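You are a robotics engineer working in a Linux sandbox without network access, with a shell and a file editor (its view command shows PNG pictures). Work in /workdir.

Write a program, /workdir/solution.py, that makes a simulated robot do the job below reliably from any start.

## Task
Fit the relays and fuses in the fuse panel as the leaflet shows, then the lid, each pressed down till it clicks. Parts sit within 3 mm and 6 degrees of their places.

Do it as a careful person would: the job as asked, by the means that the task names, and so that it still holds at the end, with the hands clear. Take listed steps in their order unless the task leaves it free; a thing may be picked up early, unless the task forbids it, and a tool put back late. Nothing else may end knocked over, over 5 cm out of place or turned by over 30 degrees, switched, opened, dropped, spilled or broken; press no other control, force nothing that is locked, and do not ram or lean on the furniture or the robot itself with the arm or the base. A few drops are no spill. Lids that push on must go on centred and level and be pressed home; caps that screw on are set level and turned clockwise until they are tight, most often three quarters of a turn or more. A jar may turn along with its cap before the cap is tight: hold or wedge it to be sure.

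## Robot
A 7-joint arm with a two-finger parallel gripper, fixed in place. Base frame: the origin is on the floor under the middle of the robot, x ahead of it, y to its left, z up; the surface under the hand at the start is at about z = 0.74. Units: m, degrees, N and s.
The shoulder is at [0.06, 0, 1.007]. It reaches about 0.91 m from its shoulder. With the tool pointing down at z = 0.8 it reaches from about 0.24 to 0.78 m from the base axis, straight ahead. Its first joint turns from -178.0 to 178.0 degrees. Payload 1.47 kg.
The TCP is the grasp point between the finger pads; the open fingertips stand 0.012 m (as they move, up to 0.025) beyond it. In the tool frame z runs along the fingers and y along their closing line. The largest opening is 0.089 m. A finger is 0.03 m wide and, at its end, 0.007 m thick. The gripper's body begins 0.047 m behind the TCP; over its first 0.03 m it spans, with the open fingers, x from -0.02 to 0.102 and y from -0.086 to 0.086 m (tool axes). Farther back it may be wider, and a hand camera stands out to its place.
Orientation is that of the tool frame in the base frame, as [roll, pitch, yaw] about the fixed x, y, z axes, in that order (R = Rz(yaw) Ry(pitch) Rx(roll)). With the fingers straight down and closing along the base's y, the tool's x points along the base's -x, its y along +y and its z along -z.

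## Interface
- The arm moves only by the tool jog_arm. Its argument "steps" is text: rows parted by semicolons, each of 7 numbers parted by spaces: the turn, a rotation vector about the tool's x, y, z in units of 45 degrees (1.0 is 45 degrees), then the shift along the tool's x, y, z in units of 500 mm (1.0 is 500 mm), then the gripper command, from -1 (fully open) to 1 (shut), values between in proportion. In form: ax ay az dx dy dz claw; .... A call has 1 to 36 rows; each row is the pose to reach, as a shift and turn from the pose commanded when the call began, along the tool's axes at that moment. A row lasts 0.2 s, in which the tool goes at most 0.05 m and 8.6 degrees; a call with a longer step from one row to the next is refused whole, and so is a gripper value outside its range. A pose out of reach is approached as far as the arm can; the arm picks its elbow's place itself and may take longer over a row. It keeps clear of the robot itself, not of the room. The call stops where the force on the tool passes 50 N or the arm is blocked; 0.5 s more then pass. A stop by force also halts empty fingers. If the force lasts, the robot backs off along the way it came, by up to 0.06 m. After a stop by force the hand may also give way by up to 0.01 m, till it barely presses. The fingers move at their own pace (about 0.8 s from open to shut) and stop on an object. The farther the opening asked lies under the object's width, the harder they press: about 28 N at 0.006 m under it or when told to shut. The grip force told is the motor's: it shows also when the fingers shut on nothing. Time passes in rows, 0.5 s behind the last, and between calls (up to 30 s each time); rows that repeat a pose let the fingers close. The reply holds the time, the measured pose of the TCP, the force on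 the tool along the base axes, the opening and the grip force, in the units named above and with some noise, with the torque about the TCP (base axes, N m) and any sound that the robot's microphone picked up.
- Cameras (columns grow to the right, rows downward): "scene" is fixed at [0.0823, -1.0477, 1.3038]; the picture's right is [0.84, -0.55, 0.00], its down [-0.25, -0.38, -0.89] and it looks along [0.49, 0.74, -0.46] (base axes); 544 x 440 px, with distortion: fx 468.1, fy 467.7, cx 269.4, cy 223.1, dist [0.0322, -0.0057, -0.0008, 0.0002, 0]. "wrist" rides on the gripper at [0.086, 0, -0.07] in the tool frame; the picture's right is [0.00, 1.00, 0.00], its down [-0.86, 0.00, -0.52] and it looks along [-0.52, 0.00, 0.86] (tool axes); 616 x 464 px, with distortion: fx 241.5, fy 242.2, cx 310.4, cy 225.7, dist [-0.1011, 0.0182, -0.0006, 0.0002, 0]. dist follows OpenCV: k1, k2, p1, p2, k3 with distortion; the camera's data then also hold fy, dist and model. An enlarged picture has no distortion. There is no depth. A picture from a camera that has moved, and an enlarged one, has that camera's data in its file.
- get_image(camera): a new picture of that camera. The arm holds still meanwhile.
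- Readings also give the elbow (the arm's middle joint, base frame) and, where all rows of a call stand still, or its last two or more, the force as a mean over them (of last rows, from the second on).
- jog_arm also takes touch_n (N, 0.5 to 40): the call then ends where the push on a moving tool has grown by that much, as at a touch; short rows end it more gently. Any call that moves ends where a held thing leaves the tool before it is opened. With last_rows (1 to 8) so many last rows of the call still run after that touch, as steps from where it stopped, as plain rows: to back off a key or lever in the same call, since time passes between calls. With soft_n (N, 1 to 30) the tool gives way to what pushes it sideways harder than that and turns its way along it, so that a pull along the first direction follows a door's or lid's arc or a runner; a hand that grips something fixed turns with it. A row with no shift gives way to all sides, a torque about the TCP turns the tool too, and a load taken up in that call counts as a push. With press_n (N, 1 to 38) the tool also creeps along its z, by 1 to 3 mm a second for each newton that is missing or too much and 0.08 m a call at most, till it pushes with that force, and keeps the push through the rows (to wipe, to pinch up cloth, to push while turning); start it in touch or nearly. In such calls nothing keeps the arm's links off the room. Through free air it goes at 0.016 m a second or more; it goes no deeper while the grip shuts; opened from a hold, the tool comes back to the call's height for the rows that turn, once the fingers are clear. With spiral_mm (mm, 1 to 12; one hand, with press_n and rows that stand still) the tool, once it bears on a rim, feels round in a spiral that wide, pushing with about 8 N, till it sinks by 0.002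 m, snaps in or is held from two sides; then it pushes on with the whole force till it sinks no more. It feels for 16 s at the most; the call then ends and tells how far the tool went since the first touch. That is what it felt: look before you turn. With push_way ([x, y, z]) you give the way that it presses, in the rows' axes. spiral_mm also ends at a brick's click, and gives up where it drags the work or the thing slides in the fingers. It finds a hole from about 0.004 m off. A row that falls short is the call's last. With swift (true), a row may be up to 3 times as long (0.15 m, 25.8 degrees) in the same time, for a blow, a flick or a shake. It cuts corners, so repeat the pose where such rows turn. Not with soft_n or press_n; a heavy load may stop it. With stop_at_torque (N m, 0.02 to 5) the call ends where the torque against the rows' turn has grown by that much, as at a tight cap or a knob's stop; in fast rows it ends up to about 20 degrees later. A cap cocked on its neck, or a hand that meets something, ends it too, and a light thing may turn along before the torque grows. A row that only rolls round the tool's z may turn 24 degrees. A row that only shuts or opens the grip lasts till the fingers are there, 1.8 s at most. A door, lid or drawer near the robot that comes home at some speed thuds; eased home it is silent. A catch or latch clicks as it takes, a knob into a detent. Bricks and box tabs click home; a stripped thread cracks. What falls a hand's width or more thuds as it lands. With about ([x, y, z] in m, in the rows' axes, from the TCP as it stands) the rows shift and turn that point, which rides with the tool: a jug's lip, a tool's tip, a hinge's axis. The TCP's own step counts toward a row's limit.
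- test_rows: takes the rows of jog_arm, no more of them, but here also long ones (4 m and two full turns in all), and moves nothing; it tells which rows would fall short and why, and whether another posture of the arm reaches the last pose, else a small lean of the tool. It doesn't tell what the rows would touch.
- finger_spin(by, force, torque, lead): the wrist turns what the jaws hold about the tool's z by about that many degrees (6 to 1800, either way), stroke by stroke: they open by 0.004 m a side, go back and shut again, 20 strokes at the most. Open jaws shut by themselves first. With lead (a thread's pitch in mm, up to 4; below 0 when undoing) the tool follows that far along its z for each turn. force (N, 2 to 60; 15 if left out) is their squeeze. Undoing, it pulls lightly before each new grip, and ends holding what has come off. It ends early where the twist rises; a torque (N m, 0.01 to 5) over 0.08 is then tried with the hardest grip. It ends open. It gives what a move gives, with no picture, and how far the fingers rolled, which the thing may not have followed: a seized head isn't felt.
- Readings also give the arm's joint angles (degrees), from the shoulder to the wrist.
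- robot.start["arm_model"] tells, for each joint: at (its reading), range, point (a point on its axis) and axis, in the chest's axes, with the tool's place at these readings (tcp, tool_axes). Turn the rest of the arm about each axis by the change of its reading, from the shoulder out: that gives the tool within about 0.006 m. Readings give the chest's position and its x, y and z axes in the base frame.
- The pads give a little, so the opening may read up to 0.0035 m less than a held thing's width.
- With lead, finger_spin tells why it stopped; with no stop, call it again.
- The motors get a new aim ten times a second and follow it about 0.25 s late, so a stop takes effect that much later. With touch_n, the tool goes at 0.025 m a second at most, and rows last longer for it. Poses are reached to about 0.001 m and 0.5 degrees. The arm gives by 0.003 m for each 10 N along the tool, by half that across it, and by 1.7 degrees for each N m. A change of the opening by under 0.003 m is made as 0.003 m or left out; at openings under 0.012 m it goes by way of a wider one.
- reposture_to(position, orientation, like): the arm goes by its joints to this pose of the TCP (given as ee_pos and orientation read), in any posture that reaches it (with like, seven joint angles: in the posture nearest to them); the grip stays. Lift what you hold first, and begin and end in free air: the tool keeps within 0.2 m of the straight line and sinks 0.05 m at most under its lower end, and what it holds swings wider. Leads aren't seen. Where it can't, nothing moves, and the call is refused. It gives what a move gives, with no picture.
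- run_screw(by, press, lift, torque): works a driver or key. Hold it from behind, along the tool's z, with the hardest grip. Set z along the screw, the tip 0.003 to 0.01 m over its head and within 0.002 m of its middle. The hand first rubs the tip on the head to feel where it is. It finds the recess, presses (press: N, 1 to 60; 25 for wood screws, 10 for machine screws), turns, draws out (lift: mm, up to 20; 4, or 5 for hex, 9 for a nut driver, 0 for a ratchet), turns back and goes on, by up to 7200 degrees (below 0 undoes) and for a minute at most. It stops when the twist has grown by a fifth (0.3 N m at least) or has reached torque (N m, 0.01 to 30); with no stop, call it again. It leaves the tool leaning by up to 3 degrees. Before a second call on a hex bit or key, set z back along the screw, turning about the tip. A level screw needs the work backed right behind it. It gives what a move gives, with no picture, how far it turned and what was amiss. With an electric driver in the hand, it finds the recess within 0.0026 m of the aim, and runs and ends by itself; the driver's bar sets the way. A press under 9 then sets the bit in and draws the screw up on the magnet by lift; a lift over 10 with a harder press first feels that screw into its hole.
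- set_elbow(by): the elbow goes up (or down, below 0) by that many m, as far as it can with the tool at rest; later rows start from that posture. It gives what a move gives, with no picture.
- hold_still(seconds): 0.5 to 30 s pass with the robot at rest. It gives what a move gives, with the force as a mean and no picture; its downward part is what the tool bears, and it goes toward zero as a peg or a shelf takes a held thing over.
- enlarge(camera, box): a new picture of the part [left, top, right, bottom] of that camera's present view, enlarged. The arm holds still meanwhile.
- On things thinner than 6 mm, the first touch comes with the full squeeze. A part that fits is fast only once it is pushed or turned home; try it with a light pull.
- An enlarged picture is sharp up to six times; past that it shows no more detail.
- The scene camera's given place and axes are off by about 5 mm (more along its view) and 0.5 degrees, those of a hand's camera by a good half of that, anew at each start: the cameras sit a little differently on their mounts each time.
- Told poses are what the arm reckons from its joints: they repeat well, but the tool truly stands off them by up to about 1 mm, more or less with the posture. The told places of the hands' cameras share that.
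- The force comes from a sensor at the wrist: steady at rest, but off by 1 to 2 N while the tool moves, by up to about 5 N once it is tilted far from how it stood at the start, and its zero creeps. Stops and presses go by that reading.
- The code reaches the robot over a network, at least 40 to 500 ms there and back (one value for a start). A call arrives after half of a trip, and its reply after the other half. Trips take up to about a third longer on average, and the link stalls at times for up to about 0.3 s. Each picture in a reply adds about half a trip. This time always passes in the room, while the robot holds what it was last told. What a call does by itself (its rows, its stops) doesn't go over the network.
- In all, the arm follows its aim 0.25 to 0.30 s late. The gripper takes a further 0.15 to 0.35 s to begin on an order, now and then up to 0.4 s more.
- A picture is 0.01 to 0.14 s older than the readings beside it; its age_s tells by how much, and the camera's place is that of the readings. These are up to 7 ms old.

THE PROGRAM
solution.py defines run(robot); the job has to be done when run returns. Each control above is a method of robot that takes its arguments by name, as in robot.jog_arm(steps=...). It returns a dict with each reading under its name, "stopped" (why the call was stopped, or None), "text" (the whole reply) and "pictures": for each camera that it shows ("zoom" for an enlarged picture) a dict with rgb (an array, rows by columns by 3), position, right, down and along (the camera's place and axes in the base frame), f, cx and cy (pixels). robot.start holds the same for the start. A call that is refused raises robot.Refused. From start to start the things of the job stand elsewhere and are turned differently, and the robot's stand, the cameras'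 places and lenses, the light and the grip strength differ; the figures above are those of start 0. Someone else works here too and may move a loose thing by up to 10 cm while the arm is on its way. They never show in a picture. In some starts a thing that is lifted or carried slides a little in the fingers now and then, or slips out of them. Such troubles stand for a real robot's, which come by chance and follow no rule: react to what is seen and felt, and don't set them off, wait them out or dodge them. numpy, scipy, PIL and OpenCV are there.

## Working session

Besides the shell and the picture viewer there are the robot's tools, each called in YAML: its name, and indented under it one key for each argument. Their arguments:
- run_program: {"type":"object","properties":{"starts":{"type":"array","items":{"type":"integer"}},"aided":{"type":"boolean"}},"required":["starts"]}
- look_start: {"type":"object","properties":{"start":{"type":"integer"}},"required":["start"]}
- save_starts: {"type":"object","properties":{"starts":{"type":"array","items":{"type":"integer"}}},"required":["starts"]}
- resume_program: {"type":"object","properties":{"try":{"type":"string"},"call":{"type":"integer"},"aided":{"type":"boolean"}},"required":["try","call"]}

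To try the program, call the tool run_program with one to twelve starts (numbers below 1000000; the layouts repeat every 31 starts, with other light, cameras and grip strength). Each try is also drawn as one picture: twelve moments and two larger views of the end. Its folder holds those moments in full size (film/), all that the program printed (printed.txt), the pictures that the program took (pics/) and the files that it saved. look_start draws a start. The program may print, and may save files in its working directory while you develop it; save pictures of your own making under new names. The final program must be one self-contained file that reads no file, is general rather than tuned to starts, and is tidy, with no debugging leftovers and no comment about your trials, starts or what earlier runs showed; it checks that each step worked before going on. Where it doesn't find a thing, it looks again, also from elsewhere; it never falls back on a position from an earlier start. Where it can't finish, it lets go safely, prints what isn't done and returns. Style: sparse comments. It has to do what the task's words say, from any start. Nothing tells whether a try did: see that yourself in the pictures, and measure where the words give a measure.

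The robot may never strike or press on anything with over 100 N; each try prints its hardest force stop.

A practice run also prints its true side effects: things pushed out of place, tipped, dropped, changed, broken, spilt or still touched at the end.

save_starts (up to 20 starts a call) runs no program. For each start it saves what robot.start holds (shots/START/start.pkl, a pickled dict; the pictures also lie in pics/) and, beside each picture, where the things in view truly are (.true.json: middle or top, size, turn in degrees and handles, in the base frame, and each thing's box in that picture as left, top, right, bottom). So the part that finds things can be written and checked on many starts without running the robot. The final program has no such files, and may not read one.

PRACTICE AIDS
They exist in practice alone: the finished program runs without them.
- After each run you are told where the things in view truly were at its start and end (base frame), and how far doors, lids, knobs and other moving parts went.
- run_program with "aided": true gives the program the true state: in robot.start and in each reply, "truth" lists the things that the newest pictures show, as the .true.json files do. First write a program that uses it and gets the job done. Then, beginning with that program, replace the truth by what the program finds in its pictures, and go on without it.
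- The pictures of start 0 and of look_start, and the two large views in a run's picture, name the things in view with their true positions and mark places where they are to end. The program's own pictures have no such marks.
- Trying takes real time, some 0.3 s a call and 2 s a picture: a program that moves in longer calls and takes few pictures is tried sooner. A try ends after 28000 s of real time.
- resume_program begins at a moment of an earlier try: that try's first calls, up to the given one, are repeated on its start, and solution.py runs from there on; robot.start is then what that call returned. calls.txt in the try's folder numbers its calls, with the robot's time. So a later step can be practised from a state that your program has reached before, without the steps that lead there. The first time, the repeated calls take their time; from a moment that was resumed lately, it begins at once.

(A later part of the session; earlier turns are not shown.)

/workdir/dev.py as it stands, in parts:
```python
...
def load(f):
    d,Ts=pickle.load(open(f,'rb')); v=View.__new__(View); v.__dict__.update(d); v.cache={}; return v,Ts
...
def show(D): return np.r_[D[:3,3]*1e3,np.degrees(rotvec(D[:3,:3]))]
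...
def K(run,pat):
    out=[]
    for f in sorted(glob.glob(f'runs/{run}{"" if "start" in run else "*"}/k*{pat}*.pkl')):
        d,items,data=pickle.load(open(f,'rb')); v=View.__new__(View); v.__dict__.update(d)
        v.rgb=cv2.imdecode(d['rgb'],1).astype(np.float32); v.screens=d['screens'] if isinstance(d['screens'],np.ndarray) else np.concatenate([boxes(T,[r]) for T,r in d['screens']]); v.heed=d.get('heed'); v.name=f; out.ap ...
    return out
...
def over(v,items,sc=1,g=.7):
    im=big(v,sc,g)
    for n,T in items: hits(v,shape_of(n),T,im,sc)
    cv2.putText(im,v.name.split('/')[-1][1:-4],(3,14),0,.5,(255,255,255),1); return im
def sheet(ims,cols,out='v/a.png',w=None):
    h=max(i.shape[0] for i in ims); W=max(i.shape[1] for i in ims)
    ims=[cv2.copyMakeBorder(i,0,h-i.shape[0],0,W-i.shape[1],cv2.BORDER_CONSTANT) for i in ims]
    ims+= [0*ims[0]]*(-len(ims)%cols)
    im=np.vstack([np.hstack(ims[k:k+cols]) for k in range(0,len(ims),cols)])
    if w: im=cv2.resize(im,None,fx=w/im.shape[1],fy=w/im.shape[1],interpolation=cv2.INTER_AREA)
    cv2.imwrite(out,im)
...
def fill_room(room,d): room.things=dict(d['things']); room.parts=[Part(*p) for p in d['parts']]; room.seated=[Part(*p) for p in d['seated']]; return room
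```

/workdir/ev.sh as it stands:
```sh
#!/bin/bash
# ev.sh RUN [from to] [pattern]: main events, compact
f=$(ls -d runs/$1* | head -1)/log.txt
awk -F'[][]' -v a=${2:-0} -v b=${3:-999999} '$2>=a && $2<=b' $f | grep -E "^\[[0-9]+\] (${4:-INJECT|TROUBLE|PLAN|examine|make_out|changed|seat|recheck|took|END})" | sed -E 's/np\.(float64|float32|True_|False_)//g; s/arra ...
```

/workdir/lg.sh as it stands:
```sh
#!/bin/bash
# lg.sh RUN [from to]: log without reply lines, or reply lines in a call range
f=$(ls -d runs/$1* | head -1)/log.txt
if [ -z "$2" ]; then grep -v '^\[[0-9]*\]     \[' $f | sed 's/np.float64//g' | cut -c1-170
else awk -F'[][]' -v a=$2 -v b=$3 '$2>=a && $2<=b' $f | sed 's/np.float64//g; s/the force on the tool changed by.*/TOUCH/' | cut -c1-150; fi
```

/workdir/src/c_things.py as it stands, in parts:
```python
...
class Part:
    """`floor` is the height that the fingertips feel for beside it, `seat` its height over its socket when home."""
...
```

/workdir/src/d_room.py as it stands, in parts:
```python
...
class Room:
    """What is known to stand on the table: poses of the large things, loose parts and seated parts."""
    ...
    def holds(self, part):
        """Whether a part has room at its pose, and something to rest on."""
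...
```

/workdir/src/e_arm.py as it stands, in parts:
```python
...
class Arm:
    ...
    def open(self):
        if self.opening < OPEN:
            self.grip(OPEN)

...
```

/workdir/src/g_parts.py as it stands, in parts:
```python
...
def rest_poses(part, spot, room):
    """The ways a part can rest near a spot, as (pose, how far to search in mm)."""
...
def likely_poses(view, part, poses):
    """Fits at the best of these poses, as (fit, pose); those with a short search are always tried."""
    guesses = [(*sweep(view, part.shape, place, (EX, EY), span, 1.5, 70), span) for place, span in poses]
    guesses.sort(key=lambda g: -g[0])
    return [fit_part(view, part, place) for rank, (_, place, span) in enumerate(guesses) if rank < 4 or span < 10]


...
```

View /workdir/v/a.png

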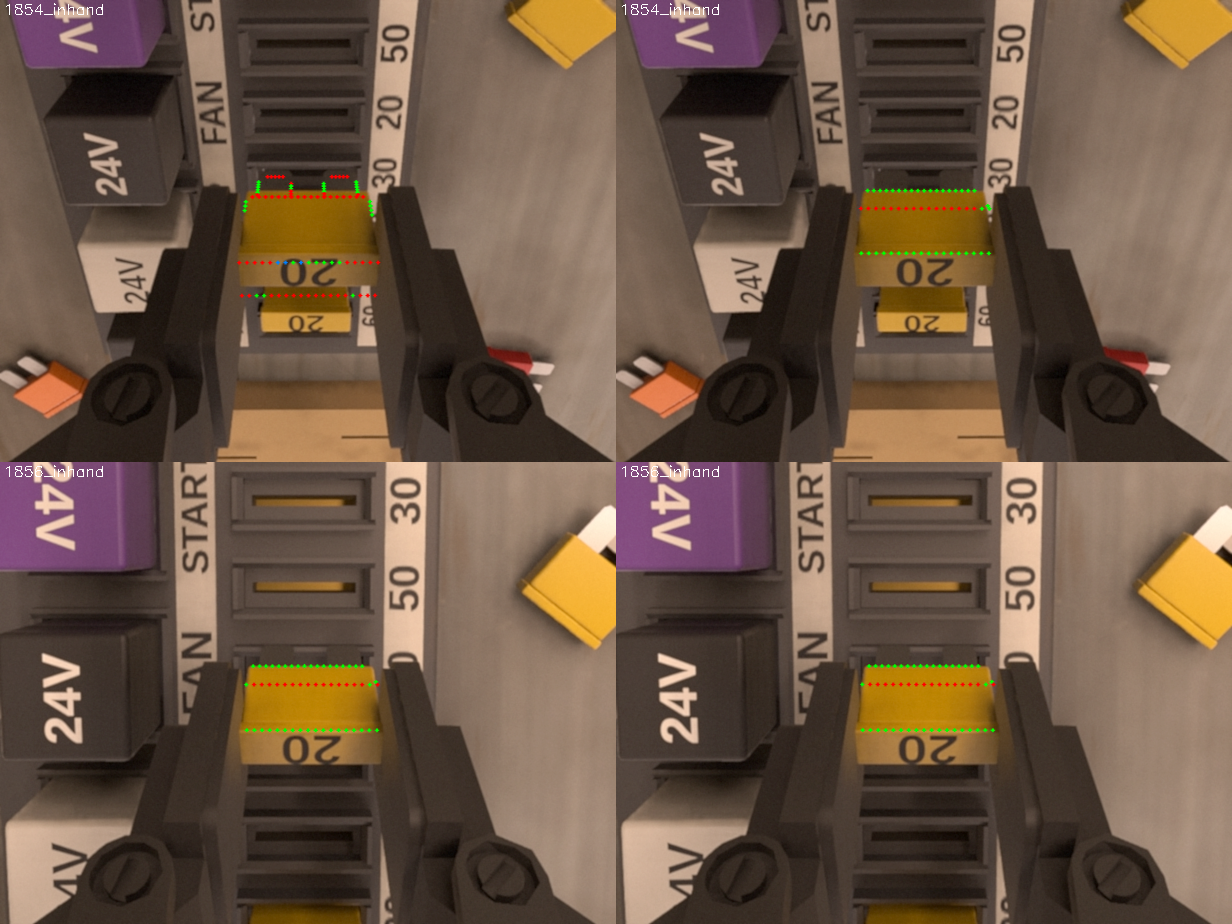

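```bash
cd /workdir && for d in runs/02[0-6]*; do grep -HE '^\[[0-9]+\] inspect \[\(.*\), \(' $d/log.txt | sed -E 's/np.float64//g; s/runs\///; s/\/log.txt//; s/\(\(([0-9.]+)\), (-?[0-9]+)\)/\1:\2/g; s/ +/ /g' ; done | cut -c1-200 | awk '{print}' > /tmp/insp.txt; wc -l /tmp/insp.txt; grep -v 'TRUE lid' /tmp/insp.txt | head -70; ls runs | head -60 | tr '\n' ' '
```

```text
89 /tmp/insp.txt
022_start1:[86] inspect [0.78:21, 0.73:18, 0.73:18, 0.55:9, 0.74:18] [-0.07 -0.04 0.01 0. -0.03 -0.01] TRUE black [-0.1 -0.6 1. ] tilt 0 vs 0
022_start1:[172] inspect [0.77:20, 0.77:20, 0.77:20, 0.77:20, 0.58:11] [-0.08 -0.05 0.02 0. -0.01 0.04] TRUE black [-0.1 -0.7 0.3] tilt 0 vs 0
022_start1:[236] inspect [0.77:25, 0.77:26, 0.77:26, 0.81:28, 0.81:27] [-0.11 -0.69 0.26 -0. -0.06 1.78] TRUE flashe [-0. -0.3 0.6] tilt 2 vs 0
022_start1:[297] inspect [0.77:20, 0.77:21, 0.77:21, 0.78:22, 0.61:14] [-0.17 -0.07 0.02 0. -0.01 0.04] TRUE purple [-0.2 0.3 0.8] tilt 0 vs 0
022_start1:[313] inspect [0.74:19, 0.82:24, 0.82:24, 0.69:24, 0.84:26] [ 0.28 -0.55 0.46 0. -0.12 -0.11] TRUE purple [ 1. -0.5 -0.1] tilt 0 vs 0
022_start1:[315] inspect [0.69:17, 0.67:16, 0.67:16, 0.67:15, 0.69:17] [ 0. -0.11 0.09 0. -0.01 -0.01] TRUE purple [ 0.9 -0.5 -0.1] tilt 0 vs 0
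022_start1:[498] inspect [0.76:28, 0.78:31, 0.86:38, 0.78:31, 0.62:18] [ 0.07 -0.05 0.04 0. 0. 0.03] TRUE yellow [ 0.6 -1.1 0.1] tilt 0 vs 0
022_start1:[643] inspect [0.76:28, 0.68:22, 0.68:22, 0.79:31, 0.83:25] [-0. -0.07 0.06 0. 0.04 0.08] TRUE green [ 0.3 -1. -0.3] tilt 1 vs 0
022_start1:[699] inspect [0.79:29, 0.89:39, 0.89:39, 0.88:39, 0.79:30] [ 0.26 0. -0. 0. -0.07 -0.01] TRUE green [ 1.1 -1.6 -0.7] tilt 0 vs 0
022_start1:[701] inspect [0.78:29, 0.78:29, 0.78:29, 0.8:24, 0.73:26] [ 0.06 -0.01 0.01 0. -0.03 0.01] TRUE green [ 1. -1.3 -0.1] tilt 0 vs 0
022_start1:[875] inspect [0.73:25, 0.76:29, 0.85:26, 0.76:29, 0.67:26] [ 0.03 -0.05 0.04 0. -0.02 0.04] TRUE orange [ 1. -1. 0.] tilt 0 vs 0
022_start1:[973] inspect [0.69:17, 0.93:32, 0.93:32, 0.63:13, 0.79:25] [-0.47 -0.08 -2.54 0.08 -0.04 -0. ] TRUE red fi [-0.1 0.1 0.1] tilt 0 vs 0
022_start1:[993] inspect [0.77:28, 0.73:25, 0.85:26, 0.7:25, 0.73:25] [-0.01 0. -0. 0. 0.04 0.09] TRUE red fi [ 0.7 -0.9 -0.1] tilt 0 vs 0
022_start1:[1056] inspect [0.79:30, 0.94:42, 0.93:41, 0.94:42, 0.93:42] [-0.17 0.42 -0.12 -1.75 0.03 0.04] TRUE blue s [-0. 1.4 0.7] tilt 0 vs 2
022_start1:[1086] inspect [0.73:20, 0.74:21, 0.74:21, 0.65:15, 0.66:17] [ 0.04 0.19 0.09 0.25 -0.01 -0.2 ] TRUE panel [ 0.6 -1.5 0.4] tilt 1 vs 0
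022_start2:[76] inspect [0.72:17, 0.74:18, 0.8:22, 0.74:19, 0.6:10] [-0.01 -0.01 0. 0. 0.03 0.07] TRUE black [0.7 0. 0.5] tilt 0 vs 0
022_start2:[264] inspect [0.62:12, 0.9:29, 0.92:30, 0.9:29, 0.85:25] [-0. -0.6 -1.05 2. -0. 0.03] TRUE black [-0.2 0. -0.3] tilt 0 vs 2
022_start2:[267] inspect [0.73:19, 0.84:25, 0.84:25, 0.84:25, 0.71:17] [ 0.03 -0.07 0.06 -0. -0.03 -0.02] TRUE black [ 0.6 -0.1 -0.3] tilt 2 vs 0
022_start3:[196] inspect [0.75:23, 0.87:31, 0.94:36, 0.87:31, 0.93:35] [-0.52 1.4 -0.56 2.21 -0.02 0.28] TRUE flashe [0.4 0.6 0.5] tilt 2 vs 2
022_start3:[259] inspect [0.77:20, 0.84:24, 0.5:6, 0.71:19, 0.82:24] [ 0.11 -0.48 0.39 0. -0.05 -0.07] TRUE purple [ 0.9 0.1 -0.6] tilt 1 vs 0
022_start3:[261] inspect [0.75:19, 0.79:21, 0.83:23, 0.79:21, 0.72:25] [ 0.03 0.07 -0.06 -0. 0.01 0. ] TRUE purple [ 0.1 -0.8 -0.7] tilt 0 vs 0
022_start3:[419] inspect [0.74:25, 0.94:42, 0.94:42, 0.82:32, 0.84:21] [ 0.12 -1.33 -2.29 0.06 -0.02 0.05] TRUE yellow [ 0.5 -0.1 -0.7] tilt 0 vs 0
022_start3:[568] inspect [0.68:21, 0.94:42, 0.94:42, 0.89:37, 0.7:18] [ 0.12 -2.38 -3.21 -0.53 0.01 0.01] TRUE yellow [ 0.6 0.5 -1.5] tilt 1 vs 1
022_start3:[635] inspect [0.8:30, 0.82:33, 0.82:33, 0.91:42, 0.92:41] [ 0.22 -0.71 -1.03 3.46 -0.07 -0.04] TRUE yellow [ 0.9 -2. 0.7] tilt 0 vs 3
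022_start3:[637] inspect [0.72:25, 0.8:32, 0.8:32, 0.78:31, 0.82:32] [ 0.02 0.06 -0.06 0. -0.05 -0.02] TRUE yellow [ 0.6 -2. 0.5] tilt 3 vs 0
022_start3:[681] inspect [0.74:25, 0.73:25, 0.73:25, 0.8:31, 0.82:20] [ 0.06 -0.03 0.03 0. 0.01 0.03] TRUE green [ 0.2 -0.4 -0.4] tilt 0 vs 0
022_start3:[869] inspect [0.79:23, 0.94:33, 0.95:35, 0.94:33, 0.77:25] [-0.02 -1.06 -2.35 -0.04 0.01 0.02] TRUE orange [ 0.3 -0.1 1.2] tilt 0 vs 0
022_start3:[888] inspect [0.8:30, 0.89:37, 0.67:23, 0.83:21, 0.89:37] [-0.01 0.03 -0.03 0. 0.06 0.06] TRUE orange [ 0.8 -0.5 -0.3] tilt 1 vs 0
022_start3:[1036] inspect [0.68:18, 0.68:18, 0.69:18, 0.68:18, 0.53:9] [ 0.06 -1.15 -0.96 -0.06 0.1 0.22] TRUE panel [1.1 1.3 2.1] tilt 0 vs 0
022_start3:[1038] inspect [0.67:17, 0.67:17, 0.67:17, 0.69:19, 0.67:18] [ 0.14 -0.31 -0.11 -0.15 -0.04 0.06] TRUE panel [0. 1. 1.8] tilt 0 vs 0
022_start4:[166] inspect [0.77:19, 0.77:19, 0.66:14, 0.73:20, 0.77:19] [-0.05 0.03 -0.01 0. 0.01 0.03] TRUE black [ 0.3 0.4 -0.2] tilt 0 vs 0
022_start4:[229] inspect [0.71:22, 0.92:37, 0.91:37, 0.92:37, 0.89:36] [-0.03 1.46 -0.1 1.13 0.06 0.29] TRUE flashe [ 0.8 -0.9 0.2] tilt 3 vs 2
022_start4:[231] inspect [0.79:28, 0.79:28, 0.81:31, 0.81:34, 0.79:28] [-0.01 -0.01 0. 0. 0.04 0.16] TRUE flashe [ 0.2 -0.2 -0.3] tilt 1 vs 0
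022_start4:[295] inspect [0.78:21, 0.73:19, 0.73:19, 0.72:18, 0.65:13] [-0.21 0.22 0.18 -0. 0.06 -0.03] TRUE purple [-0.2 -1.2 -0.6] tilt 0 vs 0
022_start4:[375] inspect [0.68:16, 0.67:16, 0.67:16, 0.68:21, 0.57:10] [ 0.24 0.98 0.79 -0. -0.1 0.12] TRUE purple [-0.9 0.6 -2.8] tilt 2 vs 0
022_start4:[377] inspect [0.51:6, 0.46:5, 0.59:11, 0.7:16, 0.64:14] [-0.12 1.79 -1.49 2.61 -0.09 0.14] TRUE purple [-0.4 -0.8 -1. ] tilt 2 vs 3
022_start4:[379] inspect [0.71:17, 0.67:15, 0.67:15, 0.74:19, 0.71:18] [-0.02 -0.05 -0.04 -0. -0.03 0.05] TRUE purple [-0.2 -1. -1.4] tilt 3 vs 0
022_start4:[516] inspect [0.73:24, 0.75:28, 0.8:32, 0.81:20, 0.75:28] [ 0.06 -0.04 0.03 0. -0. 0.04] TRUE yellow [-0.4 -1.4 -0. ] tilt 1 vs 0
022_start4:[687] inspect [0.72:24, 0.83:32, 0.83:32, 0.8:19, 0.78:28] [ 0.02 -0.06 0.05 0. 0.03 0.07] TRUE green [ 0. -1. -0.2] tilt 1 vs 0
022_start4:[726] inspect [0.78:28, 0.91:37, 0.89:39, 0.91:37, 0.57:17] [ 0.37 0.08 0.47 0.56 -0.06 -0.04] TRUE green [-0.4 -0.7 -0.9] tilt 0 vs 0
022_start4:[775] inspect [0.79:29, 0.86:36, 0.82:20, 0.86:36, 0.52:11] [ 0.04 -0.02 0.01 -0. -0.03 -0.01] TRUE orange [-0.3 -0.9 -0.7] tilt 0 vs 0
022_start4:[975] inspect [0.7:20, 0.7:20, 0.7:20, 0.7:20, 0.53:9] [ 0.29 -0.24 -1.4 0.27 -0.01 0.07] TRUE panel [-0.2 -1. 2.3] tilt 0 vs 0
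022_start4:[977] inspect [0.74:21, 0.73:21, 0.73:21, 0.69:19, 0.55:10] [ 0.31 -0.63 -0.24 -0.35 -0.17 -0.1 ] TRUE panel [ 0.5 -1.7 2. ] tilt 1 vs 0
024_start4:[145] inspect [0.79:20, 0.79:20, 0.65:14, 0.79:20, 0.69:17] [-0.02 0.04 -0.02 -0. -0.01 -0.05] TRUE black [ 0.2 -0.2 0.1] tilt 1 vs 0
024_start4:[216] inspect [0.75:26, 0.9:36, 0.9:36, 0.83:32, 0.83:28] [-0.08 -1.33 -0.18 -1.59 0.01 0.01] TRUE flashe [-0.6 0.1 0.4] tilt 2 vs 1
024_start4:[270] inspect [0.72:17, 0.79:22, 0.75:20, 0.66:15, 0.54:9] [-0.15 -0.12 -0.1 -0. 0.02 -0.02] TRUE purple [-0.2 -1. -0.1] tilt 0 vs 0
024_start4:[356] inspect [0.75:21, 0.94:33, 0.94:33, 0.93:31, 0.66:16] [-0.22 -0.84 -1.94 -0.15 -0.03 -0.03] TRUE yellow [-1. -0.1 1.7] tilt 0 vs 0
024_start4:[374] inspect [0.71:23, 0.71:23, 0.77:29, 0.81:20, 0.71:23] [ 0.03 -0.03 0.02 0. 0.01 0.02] TRUE yellow [-0.4 -1.2 -0.3] tilt 0 vs 0
024_start4:[414] inspect [0.75:21, 0.99:35, 0.99:35, 0.96:33, 0.68:17] [-0.21 -0.87 -2.06 -0.27 -0.02 0.01] TRUE yellow [-0.3 0.4 1. ] tilt 0 vs 0
024_start4:[470] inspect [0.73:19, 0.96:33, 0.96:33, 0.86:28, 0.68:17] [ 0.16 -0.98 -2.19 -0.27 0.03 0.04] TRUE yellow [-0.3 -0.7 0.8] tilt 0 vs 0
024_start4:[567] inspect [0.77:27, 0.91:37, 0.91:37, 0.91:38, 0.57:17] [ 0.28 0.02 0.25 0.67 -0.04 -0.01] TRUE green [-0.9 -0.4 -0.8] tilt 0 vs 0
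024_start4:[612] inspect [0.78:28, 0.73:24, 0.84:21, 0.74:27, 0.77:33] [ 0.03 -0.05 0.04 -0. 0. -0.02] TRUE orange [-0.7 -0.6 -1. ] tilt 1 vs 0
024_start4:[749] inspect [0.78:23, 0.9:30, 0.9:30, 0.92:30, 0.68:18] [-0.11 -0.21 0.05 -0.96 0.01 0.02] TRUE red fi [-0.8 0.6 1.1] tilt 0 vs 1
024_start4:[827] inspect [0.67:17, 0.66:16, 0.66:16, 0.66:18, 0.55:10] [-0. -1.42 -0.38 -0.75 0.1 -0.02] TRUE panel [-0.8 -1.3 0.3] tilt 0 vs 1
024_start4:[829] inspect [0.67:17, 0.68:18, 0.68:18, 0.67:17, 0.71:20] [-0.01 -0.52 -0.13 -0.34 0.01 -0.22] TRUE panel [-0.4 -1.3 -0. ] tilt 1 vs 0
024_start5:[182] inspect [0.78:21, 0.85:25, 0.85:25, 0.77:20, 0.63:14] [-0.1 -0.15 0.06 0. -0.03 -0.02] TRUE black [-0.6 0.2 1.1] tilt 0 vs 0
024_start5:[251] inspect [0.79:29, 0.97:38, 0.96:37, 0.97:38, 0.93:35] [-0.37 1.13 0.08 1.5 -0.01 0.36] TRUE flashe [ 0. -0. -0.3] tilt 1 vs 1
024_start5:[339] inspect [0.71:17, 0.71:17, 0.76:21, 0.74:19, 0.62:14] [ 0.2 0.16 -0.13 0. -0.06 -0.06] TRUE purple [-0.1 -0.8 0.4] tilt 0 vs 0
024_start5:[341] inspect [0.75:19, 0.69:16, 0.69:16, 0.79:21, 0.75:18] [-0.06 -0.12 0.09 0. 0. 0.02] TRUE purple [ 0.2 -0.8 -0.2] tilt 0 vs 0
024_start5:[591] inspect [0.75:26, 0.77:27, 0.77:27, 0.78:18, 0.71:22] [ 0.05 -0.03 0.02 0. 0. 0.01] TRUE green [-0. -1.2 -0.7] tilt 0 vs 0
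024_start5:[640] inspect [0.8:30, 0.85:34, 0.85:34, 0.88:37, 0.6:20] [ 0.16 0. -0. 0. -0.04 -0.02] TRUE green [-0.6 -0.6 -0.2] tilt 0 vs 0
024_start5:[746] inspect [0.76:27, 0.89:36, 0.64:22, 0.69:28, 0.8:19] [ 0.14 0.17 0.09 0.46 0.03 -0.03] TRUE orange [ 0.3 -0.8 0.1] tilt 0 vs 0
024_start5:[785] inspect [0.76:26, 0.77:27, 0.81:20, 0.65:19, 0.69:27] [ 0.07 -0.03 0.03 -0. -0.02 -0.02] TRUE red fi [ 0.3 -0.7 0.1] tilt 0 vs 0
024_start5:[859] inspect [0.76:20, 0.77:20, 0.7:16, 0.77:20, 0.68:13] [ 0.09 0.93 -0.79 0.61 -0.09 -0.11] TRUE panel [-0.6 -1.3 0.9] tilt 0 vs 1
024_start5:[861] inspect [0.8:21, 0.8:22, 0.8:22, 0.73:18, 0.66:14] [-0.31 -0.89 -1.64 -0.47 0.09 -0.09] TRUE panel [-0.4 -0.9 1.7] tilt 0 vs 0
025_start4:[462] inspect [0.76:20, 0.77:20, 0.77:20, 0.65:16, 0.69:18] [ 0.01 0.03 -0. -0.03 -0. -0.07] TRUE black [ 0.5 -0.3 -0.3] tilt 0 vs 0
025_start4:[478] inspect [0.73:19, 0.8:31, 0.8:31, 0.81:32, 0.44:3] [ 0.06 -0.59 -0.48 -0. 0. -0. ] TRUE black [-0.7 -3. -4.9] tilt 1 vs 0
025_start4:[540] inspect [0.72:23, 0.88:34, 0.88:34, 0.85:30, 0.83:32] [ 0. -1.35 -0.47 -1.6 0.01 0.32] TRUE flashe [-0.8 -0. 0.3] tilt 2 vs 1
025_start4:[687] inspect [0.71:22, 0.9:36, 0.92:38, 0.9:36, 0.91:37] [ 0.03 1.03 -0.34 2.15 0.05 -0.02] TRUE flashe [-0.8 -0.2 0.6] tilt 2 vs 2
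025_start4:[689] inspect [0.78:28, 0.77:27, 0.77:27, 0.78:29, 0.86:33] [-0. -0.01 0.01 0. 0.02 0.06] TRUE flashe [-0.8 0.1 0.3] tilt 1 vs 0
002_start1 004_start0 005_start0 006_start0 007_start0 008_start0 009_start0 010_start0 011_start0 012_start0 013_start0 014_start2 014_start21 014_start23 014_start24 014_start7 014_start8 015_start0 015_start21 015_start23 016_start0 017_start0 018_start0 019_start0 020_start0 021_start0 022_start1 022_start2 022_start3 022_start4 023_start4 024_start4 024_start5 025_start4 025_start6 026_start7 grep: runs/020_start0/log.txt: No such file or directory
grep: runs/021_start0/log.txt: No such file or directory
grep: runs/023_start4/log.txt: No such file or directory
```

```bash
cd /workdir && ./lg.sh 026 1030 1050 | cut -c1-200 | head -40; grep -E '^\[1045\]' runs/026_start7/log.txt | cut -c1-400; grep -E '^ *104[3-6]' runs/026_start7/calls.txt | cut -c1-300; cat runs/026_start7/printed.txt | tail -30
```

```text
[1030]     [631.3 -49.4 816.4] F [-0.3 -1.2 -1.5] w 0.0281 stopped in row 5: TOUCH
[1030] touch [ 0.31  0.5   8.71 -0.07 -0.24 -0.05]
[1031]     [631.8 -49.4 811.4] F [-0.5 -0.4  6.1] w 0.0281 the tool went since the first touch: [-0.0003, 0.0001, -0.00
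[1031] spiral [ 0.81  0.45  3.71 -0.17 -0.24 -0.45] [-0.52 -0.45  6.1 ]
[1032]     [631.2 -49.5 811.6] F [-2.6 -0.8 12.5] w 0.0281
[1033]     [630.9 -49.5 811.4] F [-1.6 -1.4 17.8] w 0.0281
[1034]     [631.  -49.5 810.8] F [-1.  -1.4 21.9] w 0.0281
[1035]     [631.  -49.6 810.4] F [-0.7 -1.3 25.1] w 0.0281
[1036]     [631.1 -49.6 810.5] F [ 1.8 -1.5  4. ] w 0.0281
[1036] pushed False [ 0.56  0.3   2.81 -0.08 -1.04 -0.45] [ 1.76 -1.49  4.03]
[1037]     [629.8 -49.9 807.8] F [-0.6 -1.2 -0.3] w 0.0359
[1038]     [629.9 -49.5 857.9] F [-0.9 -1.3 -1.7] w 0.0359
[1039]     [631.  -50.3 856.9] F [-0.9 -1.2 -1.5] w 0
[1039] travel 2 drift 0.606 [ -4.7  26.1  -0.5 100.8   0.6  52.9  84.5]
[1040]     [631.  -49.5 838.7] F [-0.8 -1.2 -1.3] w 0
[1041]     [631.4 -49.6 829. ] F [-1.  -1.3 -0.8] w 0 stopped in row 8: TOUCH
[1042]     [632.9 -49.6 829.2] F [-2.1 -0.8 10.8] w 0
[1043]     [632.5 -49.7 828.9] F [-2.  -1.  16.9] w 0
[1044]     [632.4 -49.9 828.7] F [-1.8 -1.3 23.2] w 0
[1045]     [631.  -49.7 825.1] F [-1.9 -0.9 26.5] w 0 heard: snap stopped in row 6: the force on the tool passed its limit at 
[1046]     [631.5 -49.7 825.1] F [-0.8 -1.1  1.8] w 0
[1046] pressed on -1.8 [-0.78 -1.08  1.84]
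[1047]     [630.9 -49.7 831.5] F [-1.  -1.2 -1.5] w 0
[1048]     [631.3 -49.5 856.3] F [-1.  -1.4 -1.7] w 0
[1048] seat black relay True -1.8
[1049]     [631.5 -49.5 856.4] F [-0.9 -1.2 -1.4] w 0.0888
[1050]     [619.5 -83.9 963.3] F [-1.  -0.9 -1.4] w 0.0888
[1050] travel 6 drift 1.41 [-13.3  22.7   2.6  87.1   5.8  75.1  52.4]
[1045]     [631.  -49.7 825.1] F [-1.9 -0.9 26.5] w 0 heard: snap stopped in row 6: the force on the tool passed its limit at 
1043 2735.7 s jog_arm
1044 2737.8 s jog_arm
1045 2738.0 s enlarge
1046 2741.9 s jog_arm
trouble: black the black relay has slipped out
trouble: black no black relay is to be seen
trouble: black the black relay has slipped out
trouble: flasher the flasher relay has slipped out
trouble: purple the purple relay has slipped out
trouble: white the white relay has slipped out
trouble: yellow the yellow fuse has slipped out
trouble: yellow the yellow fuse was not gripped
trouble: yellow the yellow fuse has slipped out
trouble: yellow the yellow fuse has slipped out
Stopped: the yellow fuse does not come upright. Not fitted: yellow fuse, green fuse, green fuse, orange fuse, orange fuse, red fuse, blue fuse, lid.
```

```bash
cd /workdir && W=230 ./ev.sh 026 300 1000 'INJECT|TROUBLE|examine|make_out|changed|PLAN' | grep -vE 'examine.*\[\((-?[0-9]|10),' | head -50; ls runs/026_start7 | grep study0 | tr '\n' ' '
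```

```text
[307] make_out [ 225 -876 756] [(-91, 'purple', (0.19), (0.95)), (-92, 'purple', (0.19), (0.95)), (-102, 'purple', (0.18), (0.59))] (((204), (0.35), (0.57), (1.26)), 'TRUE purple [159 422 -3.4] tilt 90 vs 19')
[318] make_out [ 189 -318 756] [(-51, 'white', (0.22), (0.94)), (-62, 'white', (0.2), (0.81)), (-64, 'black', (0.19), (0.88))] (((30), (0.08), (1.12), (0.97)), 'TRUE white [218 -56 -9.5] tilt 90 vs 19')
[326] changed [578 -61 805 ] 1.22
[326] changed [578 -91 769 ] 0.44
[326] make_out [578 -61 805 ] [(24, 'black', (0.48), (1.0)), (24, 'black', (0.48), (1.0)), (24, 'black', (0.48), (1.0))] (((356), (0.07), (0.28), (1.42)), 'TRUE black [ 1. 0.1 -0.1] tilt 0 vs 2')
[326] make_out [578 -91 769 ] [] []
[365] examine [477 384 756] [ 482 377 744 9.54 -122 -122] [(63, 'green', (0.94), 0), (63, 'green', (0.94), 0), (63, 'green', (0.94), 0)] [132 0.62 0.64 0.96] TRUE green [ 0.9 0.1 -0.8] tilt 90 vs 90
[370] examine [ 384 -447 756] [ 395 -453 753 49 -93 -93] [(62, 'purple', (0.84), 0), (62, 'purple', (0.84), 0), (27, 'purple', (0.66), 0)] [264 0.5 0.88 1.01] TRUE purple [ 0.9 -0.4 0.1] tilt 90 vs 90
[375] examine [438 201 756] [452 206 744 77 -53 -53] [(55, 'yellow', (0.86), 0), (55, 'yellow', (0.86), 0), (55, 'yellow', (0.86), 0)] [49 0.84 1.16 1.05] TRUE yellow [ 0.8 0.2 -0.7] tilt 90 vs 90
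[377] examine [657 375 756] [657 388 744 85 33 32] [(67, 'blue', (0.99), 0), (67, 'blue', (0.99), 0), (67, 'blue', (0.99), 0)] [221 0.73 0.85 1.01] TRUE blue s [ 1. 1. -0.9] tilt 90 vs 90
[379] examine [699 123 756] [ 714 115 744 37 -104 -104] [(68, 'orange', (0.99), 0), (68, 'orange', (0.99), 0), (68, 'orange', (0.99), 0)] [21 0.74 1.23 1.05] TRUE orange [ 1.4 0.7 -1. ] tilt 90 vs 90
[381] examine [735 -24 756] [740 -14 753 86 -28 -27] [(67, 'black', (0.86), 0), (67, 'black', (0.86), 0), (21, 'black', (0.58), 0)] [309 0.02 0.57 1.05] TRUE black [1.4 0.1 0. ] tilt 90 vs 90
[383] examine [ 531 -372 756] [ 528 -369 756 0.3 0.05 -0.42] [(35, 'flasher', (0.81), 1), (15, 'flasher', (0.57), 1), (14, 'flasher', (0.56), 1)] [358 0.03 0.44 1.59] TRUE flashe [ 1.2 -0.1 -0.7] tilt 0 vs 0
[386] examine [690 252 756] [692 246 744 39 103 103] [(58, 'green', (0.92), 0), (58, 'green', (0.92), 0), (58, 'green', (0.92), 0)] [129 0.54 0.77 1.02] TRUE green [ 0.7 0.2 -0.8] tilt 90 vs 90
[388] examine [429 24 756] [423 32 744 81 45 45] [(65, 'yellow', (0.98), 0), (65, 'yellow', (0.98), 0), (65, 'yellow', (0.98), 0)] [50 0.9 1.12 0.98] TRUE yellow [ 0.8 -0.2 -1. ] tilt 90 vs 90
[390] examine [471 -78 756] [485 -82 744 50 -92 -92 ] [(52, 'orange', (0.86), 0), (52, 'orange', (0.86), 0), (52, 'orange', (0.86), 0)] [24 0.86 1.03 1.12] TRUE orange [ 1.1 -0.1 -0.9] tilt 90 vs 90
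[392] examine [480 114 756] [473 116 744 73 62 62] [(58, 'red', (0.93), 0), (58, 'red', (0.93), 0), (58, 'red', (0.93), 0)] [0.57 0.74 0.79 1.04] TRUE red fi [ 1.2 0.6 -0.9] tilt 90 vs 90
[396] examine [ 408 -378 756] [ 404 -358 754 89 6.38 6.76] [(73, 'white', (0.98), 0), (34, 'white', (0.72), 0), (27, 'white', (0.63), 0)] [205 0.02 1.69 1. ] TRUE white [ 1.3 -0.6 -0.5] tilt 90 vs 90
[398] examine [ 405 -348 756] [ 393 -345 772 127 127 0.09] [(-115, 'flasher', (0.31), -1), (-120, 'black', (0.24), 0), (-121, 'flasher', (0.24), 0)] [217 0.05 0.89 1.66] TRUE white [ 13 -21 -7.5] tilt 90 vs 180
[400] examine [477 3. 756] [492 6.25 744 79 -50 -50 ] [(54, 'yellow', (0.88), 0), (54, 'yellow', (0.88), 0), (9, 'yellow', (0.48), 0)] [50 0.88 1.19 1.05] TRUE yellow [ 0.9 0.7 -0.8] tilt 90 vs 90
[410] examine [ 729 -165 756] [ 733 -141 754 100 -42 99] [(-114, 'black', (0.31), 0), (-118, 'black', (0.27), 0), (-123, 'flasher', (0.25), 0)] [349 0.02 0.47 1.39] TRUE black [ -2. 126 -0. ] tilt 90 vs 90
[420] examine [201 879 756] [202 870 750 0.01 -0.01 66] [(-22, 'white', (0.11), 1), (-25, 'white', (0.11), 1), (-25, 'white', (0.11), 1)] [28 0.02 1.27 1.01] TRUE green [ 280 -488 -15 ] tilt 90 vs 0
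[422] examine [405 759 756] [ 418 739 754 0.01 -127 -127] [(-18, 'white', (0.25), 0), (-28, 'white', (0.2), 0), (-30, 'white', (0.2), 0)] [50 0.03 1.09 1.03] TRUE green [ 64 -365 -10 ] tilt 90 vs 90
[425] examine [744 474 756] [759 482 751 -0.02 -0. 90] [(-13, 'black', (0.21), 1), (-13, 'black', (0.21), 1), (-15, 'black', (0.18), 1)] [33 0.11 0.86 0.96] TRUE blue s [-97 -96 -15 ] tilt 90 vs 0
[428] examine [ 597 -450 756] [ 610 -460 762 127 127 0.04] [(-37, 'orange', (0.3), -1), (-37, 'orange', (0.3), -1), (-42, 'orange', (0.22), -1)] [26 0.03 0.9 1.08] TRUE panel [89 36 19] tilt 0 vs 180
[432] examine [ 717 -612 756] [ 713 -604 766 123 130 -0.01] [(-21, 'white', (0.22), -1), (-32, 'white', (0.24), 0), (-38, 'black', (0.19), 0)] [190 0.03 1.11 1.01] TRUE panel [-13 180 18 ] tilt 0 vs 180
[434] examine [ 684 -126 756] [ 686 -116 744 89 1.57 1.57] [(-52, 'yellow', (0.04), 0), (-104, 'black', (0.34), 1), (-117, 'flasher', (0.27), 0)] [37 0.1 0.71 1.33] TRUE black [ 50 100 9.5] tilt 90 vs 90
[439] examine [210 615 756] [ 204 597 754 8.51 -123 -123] [(-26, 'white', (0.2), 0), (-29, 'white', (0.24), 0), (-33, 'black', (0.15), -1)] [33 0.13 1.03 0.98] TRUE green [ 279 -223 -10 ] tilt 90 vs 90
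[441] examine [513 246 756] [ 516 230 762 -126 -127 0.09] [(-59, 'red', (0.11), -1), (-108, 'yellow', (0.25), 0), (-109, 'yellow', (0.23), 0)] [10 0.01 0.72 1.02] TRUE yellow [-67 -25 -13] tilt 90 vs 180
[445] examine [ 738 -270 756] [ 740 -265 750 -0. 0.01 5.64] [(-27, 'flasher', (0.09), 1), (-50, 'black', (0.12), 0), (-50, 'orange', (0.18), -1)] [22 0.05 0.68 1.97] TRUE panel [ -40 -158 15] tilt 0 vs 0
[453] make_out [ 405 -348 756] [] []
[463] make_out [636 648 756] [] []
[491] examine [399 216 756] [412 214 753 71 -67 71] [(-25, 'white', (0.26), 0), (-30, 'white', (0.2), 0), (-31, 'white', (0.22), 0)] [206 0.06 1.06 1.03] TRUE yellow [ 35 -1.1 -10 ] tilt 90 vs 90
[493] examine [ 672 -129 756] [ 666 -133 762 128 125 0.14] [(-15, 'yellow', (0.21), -1), (-103, 'black', (0.35), 1), (-103, 'black', (0.35), 1)] [38 0.38 0.2 1.1 ] TRUE black [-86 71 35] tilt 0 vs 180
[495] examine [672 -90 756] [643 -86 754 70 68 68] [(-99, 'black', (0.41), 0), (-104, 'black', (0.34), 0), (-109, 'black', (0.26), 1)] [11 0.03 0.44 1.18] TRUE black [-71 24 39 ] tilt 0 vs 90
[506] examine [ 564 -453 756] [ 559 -453 761 -127 -127 0.05] [(-22, 'yellow', (0.48), -1), (-24, 'black', (0.27), 0), (-36, 'black', (0.19), 0)] [38 0.07 0.67 1.04] TRUE flashe [-29 83 8.8] tilt 0 vs 180
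[514] examine [ 747 -276 756] [ 761 -279 772 120 133 0.07] [(-123, 'flasher', (0.21), -1), (-126, 'flasher', (0.25), 0), (-131, 'flasher', (0.21), 0)] [34 0.06 0.58 1.39] TRUE panel [ -61 -144 15] tilt 0 vs 180
[518] examine [ 723 -615 756] [ 712 -604 766 127 126 0.08] [(-22, 'white', (0.19), -1), (-28, 'black', (0.25), 0), (-34, 'black', (0.2), 0)] [191 0.03 1.13 1. ] TRUE panel [-12 180 18] tilt 0 vs 180
[520] examine [ 741 -171 756] [ 748 -155 771 73 164 -0.06] [(-117, 'flasher', (0.27), -1), (-121, 'black', (0.26), 0), (-126, 'flasher', (0.25), 0)] [319 0.02 0.43 1.7 ] TRUE black [-11 134 -7.5] tilt 90 vs 180
[522] examine [630 72 756] [644 65 762 179 -0.26 0. ] [(-38, 'red', (0.25), -1), (-44, 'blue', (0.24), -1), (-101, 'flasher', (0.43), 0)] [320 0.01 0.71 1.06] TRUE orange [ 69 54 -13] tilt 90 vs 180
[534] make_out [399 216 756] [(-42, 'white', (0.26), (0.9)), (-51, 'white', (0.29), (0.0)), (-59, 'white', (0.29), (1.0))] (((213), (0.06), (1.16), (1.02)), 'TRUE yellow [36 -8.1 -9.9] tilt 90 vs 25')
[543] make_out [ 672 -129 756] [] []
[543] PLAN black stand [740 -14 753 86 -28 -27]
[564] PLAN black seat [ 434 -249 751 0. 0. -14]
[601] TROUBLE no black relay is to be seen
[633] examine [525 -63 756] [ 502 -64 754 -122 -8.93 -122] [(-21, 'black', (0.31), 0), (-48, 'black', (0.78), -1), (-48, 'black', (0.78), -1)] [289 0.02 0.45 1.11] TRUE black [ 1. -6.6 5. ] tilt 180 vs 90
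[635] examine [ 678 -129 756] [ 665 -133 762 127 126 0.17] [(-13, 'yellow', (0.24), -1), (-55, 'orange', (0.02), 0), (-106, 'black', (0.33), 0)] [40 0.38 0.19 1.1 ] TRUE black [-154 63 1.7] tilt 180 vs 180
[637] examine [672 -90 756] [655 -74 754 89 3.59 3.61] [(-103, 'black', (0.35), 0), (-105, 'black', (0.33), 1), (-120, 'flasher', (0.25), 0)] [232 0.03 0.74 1.44] TRUE black [-24 114 28 ] tilt 0 vs 90
[639] examine [ 738 -171 756] [ 743 -152 754 100 -42 100] [(-116, 'black', (0.3), 0), (-123, 'black', (0.24), 0), (-124, 'black', (0.25), 0)] [346 0.05 0.41 1.34] TRUE black [-116 189 27] tilt 0 vs 90
[642] examine [216 621 756] [201 622 754 3.17 125 125] [(-10, 'black', (0.32), 0), (-15, 'white', (0.27), -1), (-23, 'black', (0.25), 0)] [30 0.18 0.92 1.04] TRUE green [ 280 -248 -10] tilt 90 vs 90
k0151_study0.pkl k0157_study0.pkl k0225_study0.pkl k0231_study0.pkl k0307_study0.pkl k0318_study0.pkl k0326_study0.pkl k0453_study0.pkl k0463_study0.pkl k0534_study0.pkl k0543_study0.pkl k0679_study0.pkl k0686_study0.pkl k0775_study0.pkl k0784_study0.pkl k0891_study0.pkl k0897_study0.pkl k0981_study0.pkl k1087_study0.pkl k1089_study0.pkl k1125_study0.pkl k1148_study0.pkl k1172_study0.pkl k1195_study0.pkl k1218_study0.pkl k1241_study0.pkl k1364_study0.pkl k1489_study0.pkl k1606_study0.pkl k1634_study0.pkl k1642_study0.pkl k1760_study0.pkl k1762_study0.pkl k1770_study0.pkl k1772_study0.pkl k1782_study0.pkl k1808_study0.pkl k1945_study0.pkl k1965_study0.pkl k2023_study0.pkl k2132_study0.pkl k2345_study0.pkl k2355_study0.pkl k2393_study0.pkl 
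```

```bash
cd /workdir && cat > t20.py <<'E'
from dev import *
import sys
v,items,d=K('026','0633_examine')[0]
s=pickle.load(open('runs/026_start7/s0564.pkl','rb'))
room=fill_room(Room(),s['room'])
print([(p.kind,show(p.place)[:3]) for p in room.parts if np.linalg.norm(p.middle-d['spot'])<.09])
blank=Part('relay',None)
ims=[]
for f,blank.place in likely_poses(v,blank,rest_poses(blank,d['spot'],room)):
    print(f.support,f.evidence,show(blank.place),room.holds(blank))
    ims.append(over(v,[('black',blank.place)]))
S=K('026','0775_study'); print(S[0][2]['spot'],[t for t in (S[0][2]['truth']['things'] if isinstance(S[0][2]['truth'],dict) else S[0][2]['truth']) if 'black' in t['name']])
sheet(ims[:2]+[over(v,[]) for v,_,_ in S],3,w=1500)
E
python3 t20.py | cut -c1-700
```

```text
[('orange', array([485.9 , -82.47, 744.89])), ('yellow', array([492.44,   6.25, 744.75]))]
0.8916716123874587 66.70845103416218 [509.6  -69.6  767.   178.81  20.5    0.11] False
0.8911777127267111 66.64931169056905 [509.6  -69.59 766.99 178.79  20.65   0.09] False
0.3366262431923626 -10.132216006800554 [ 501.99  -64.23  754.   -121.98  -10.87 -121.87] True
0.20780026873563145 -17.791392809667133 [540.54 -69.09 754.02 -54.31 -77.62 -54.32] False
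[ 0.53 -0.07  0.76] [{'name': 'black relay', 'centre': [0.511, -0.07, 0.759], 'size': [0.028, 0.028, 0.038], 'yaw': 103.0, 'tilt': 180, 'foot_top_z': [0.74, 0.778]}, {'name': 'black relay', 'centre': [0.632, 0.032, 0.782], 'size': [0.028, 0.028, 0.038], 'yaw': 90.0, 'tilt': 0, 'foot_top_z': [0.763, 0.801]}]
```

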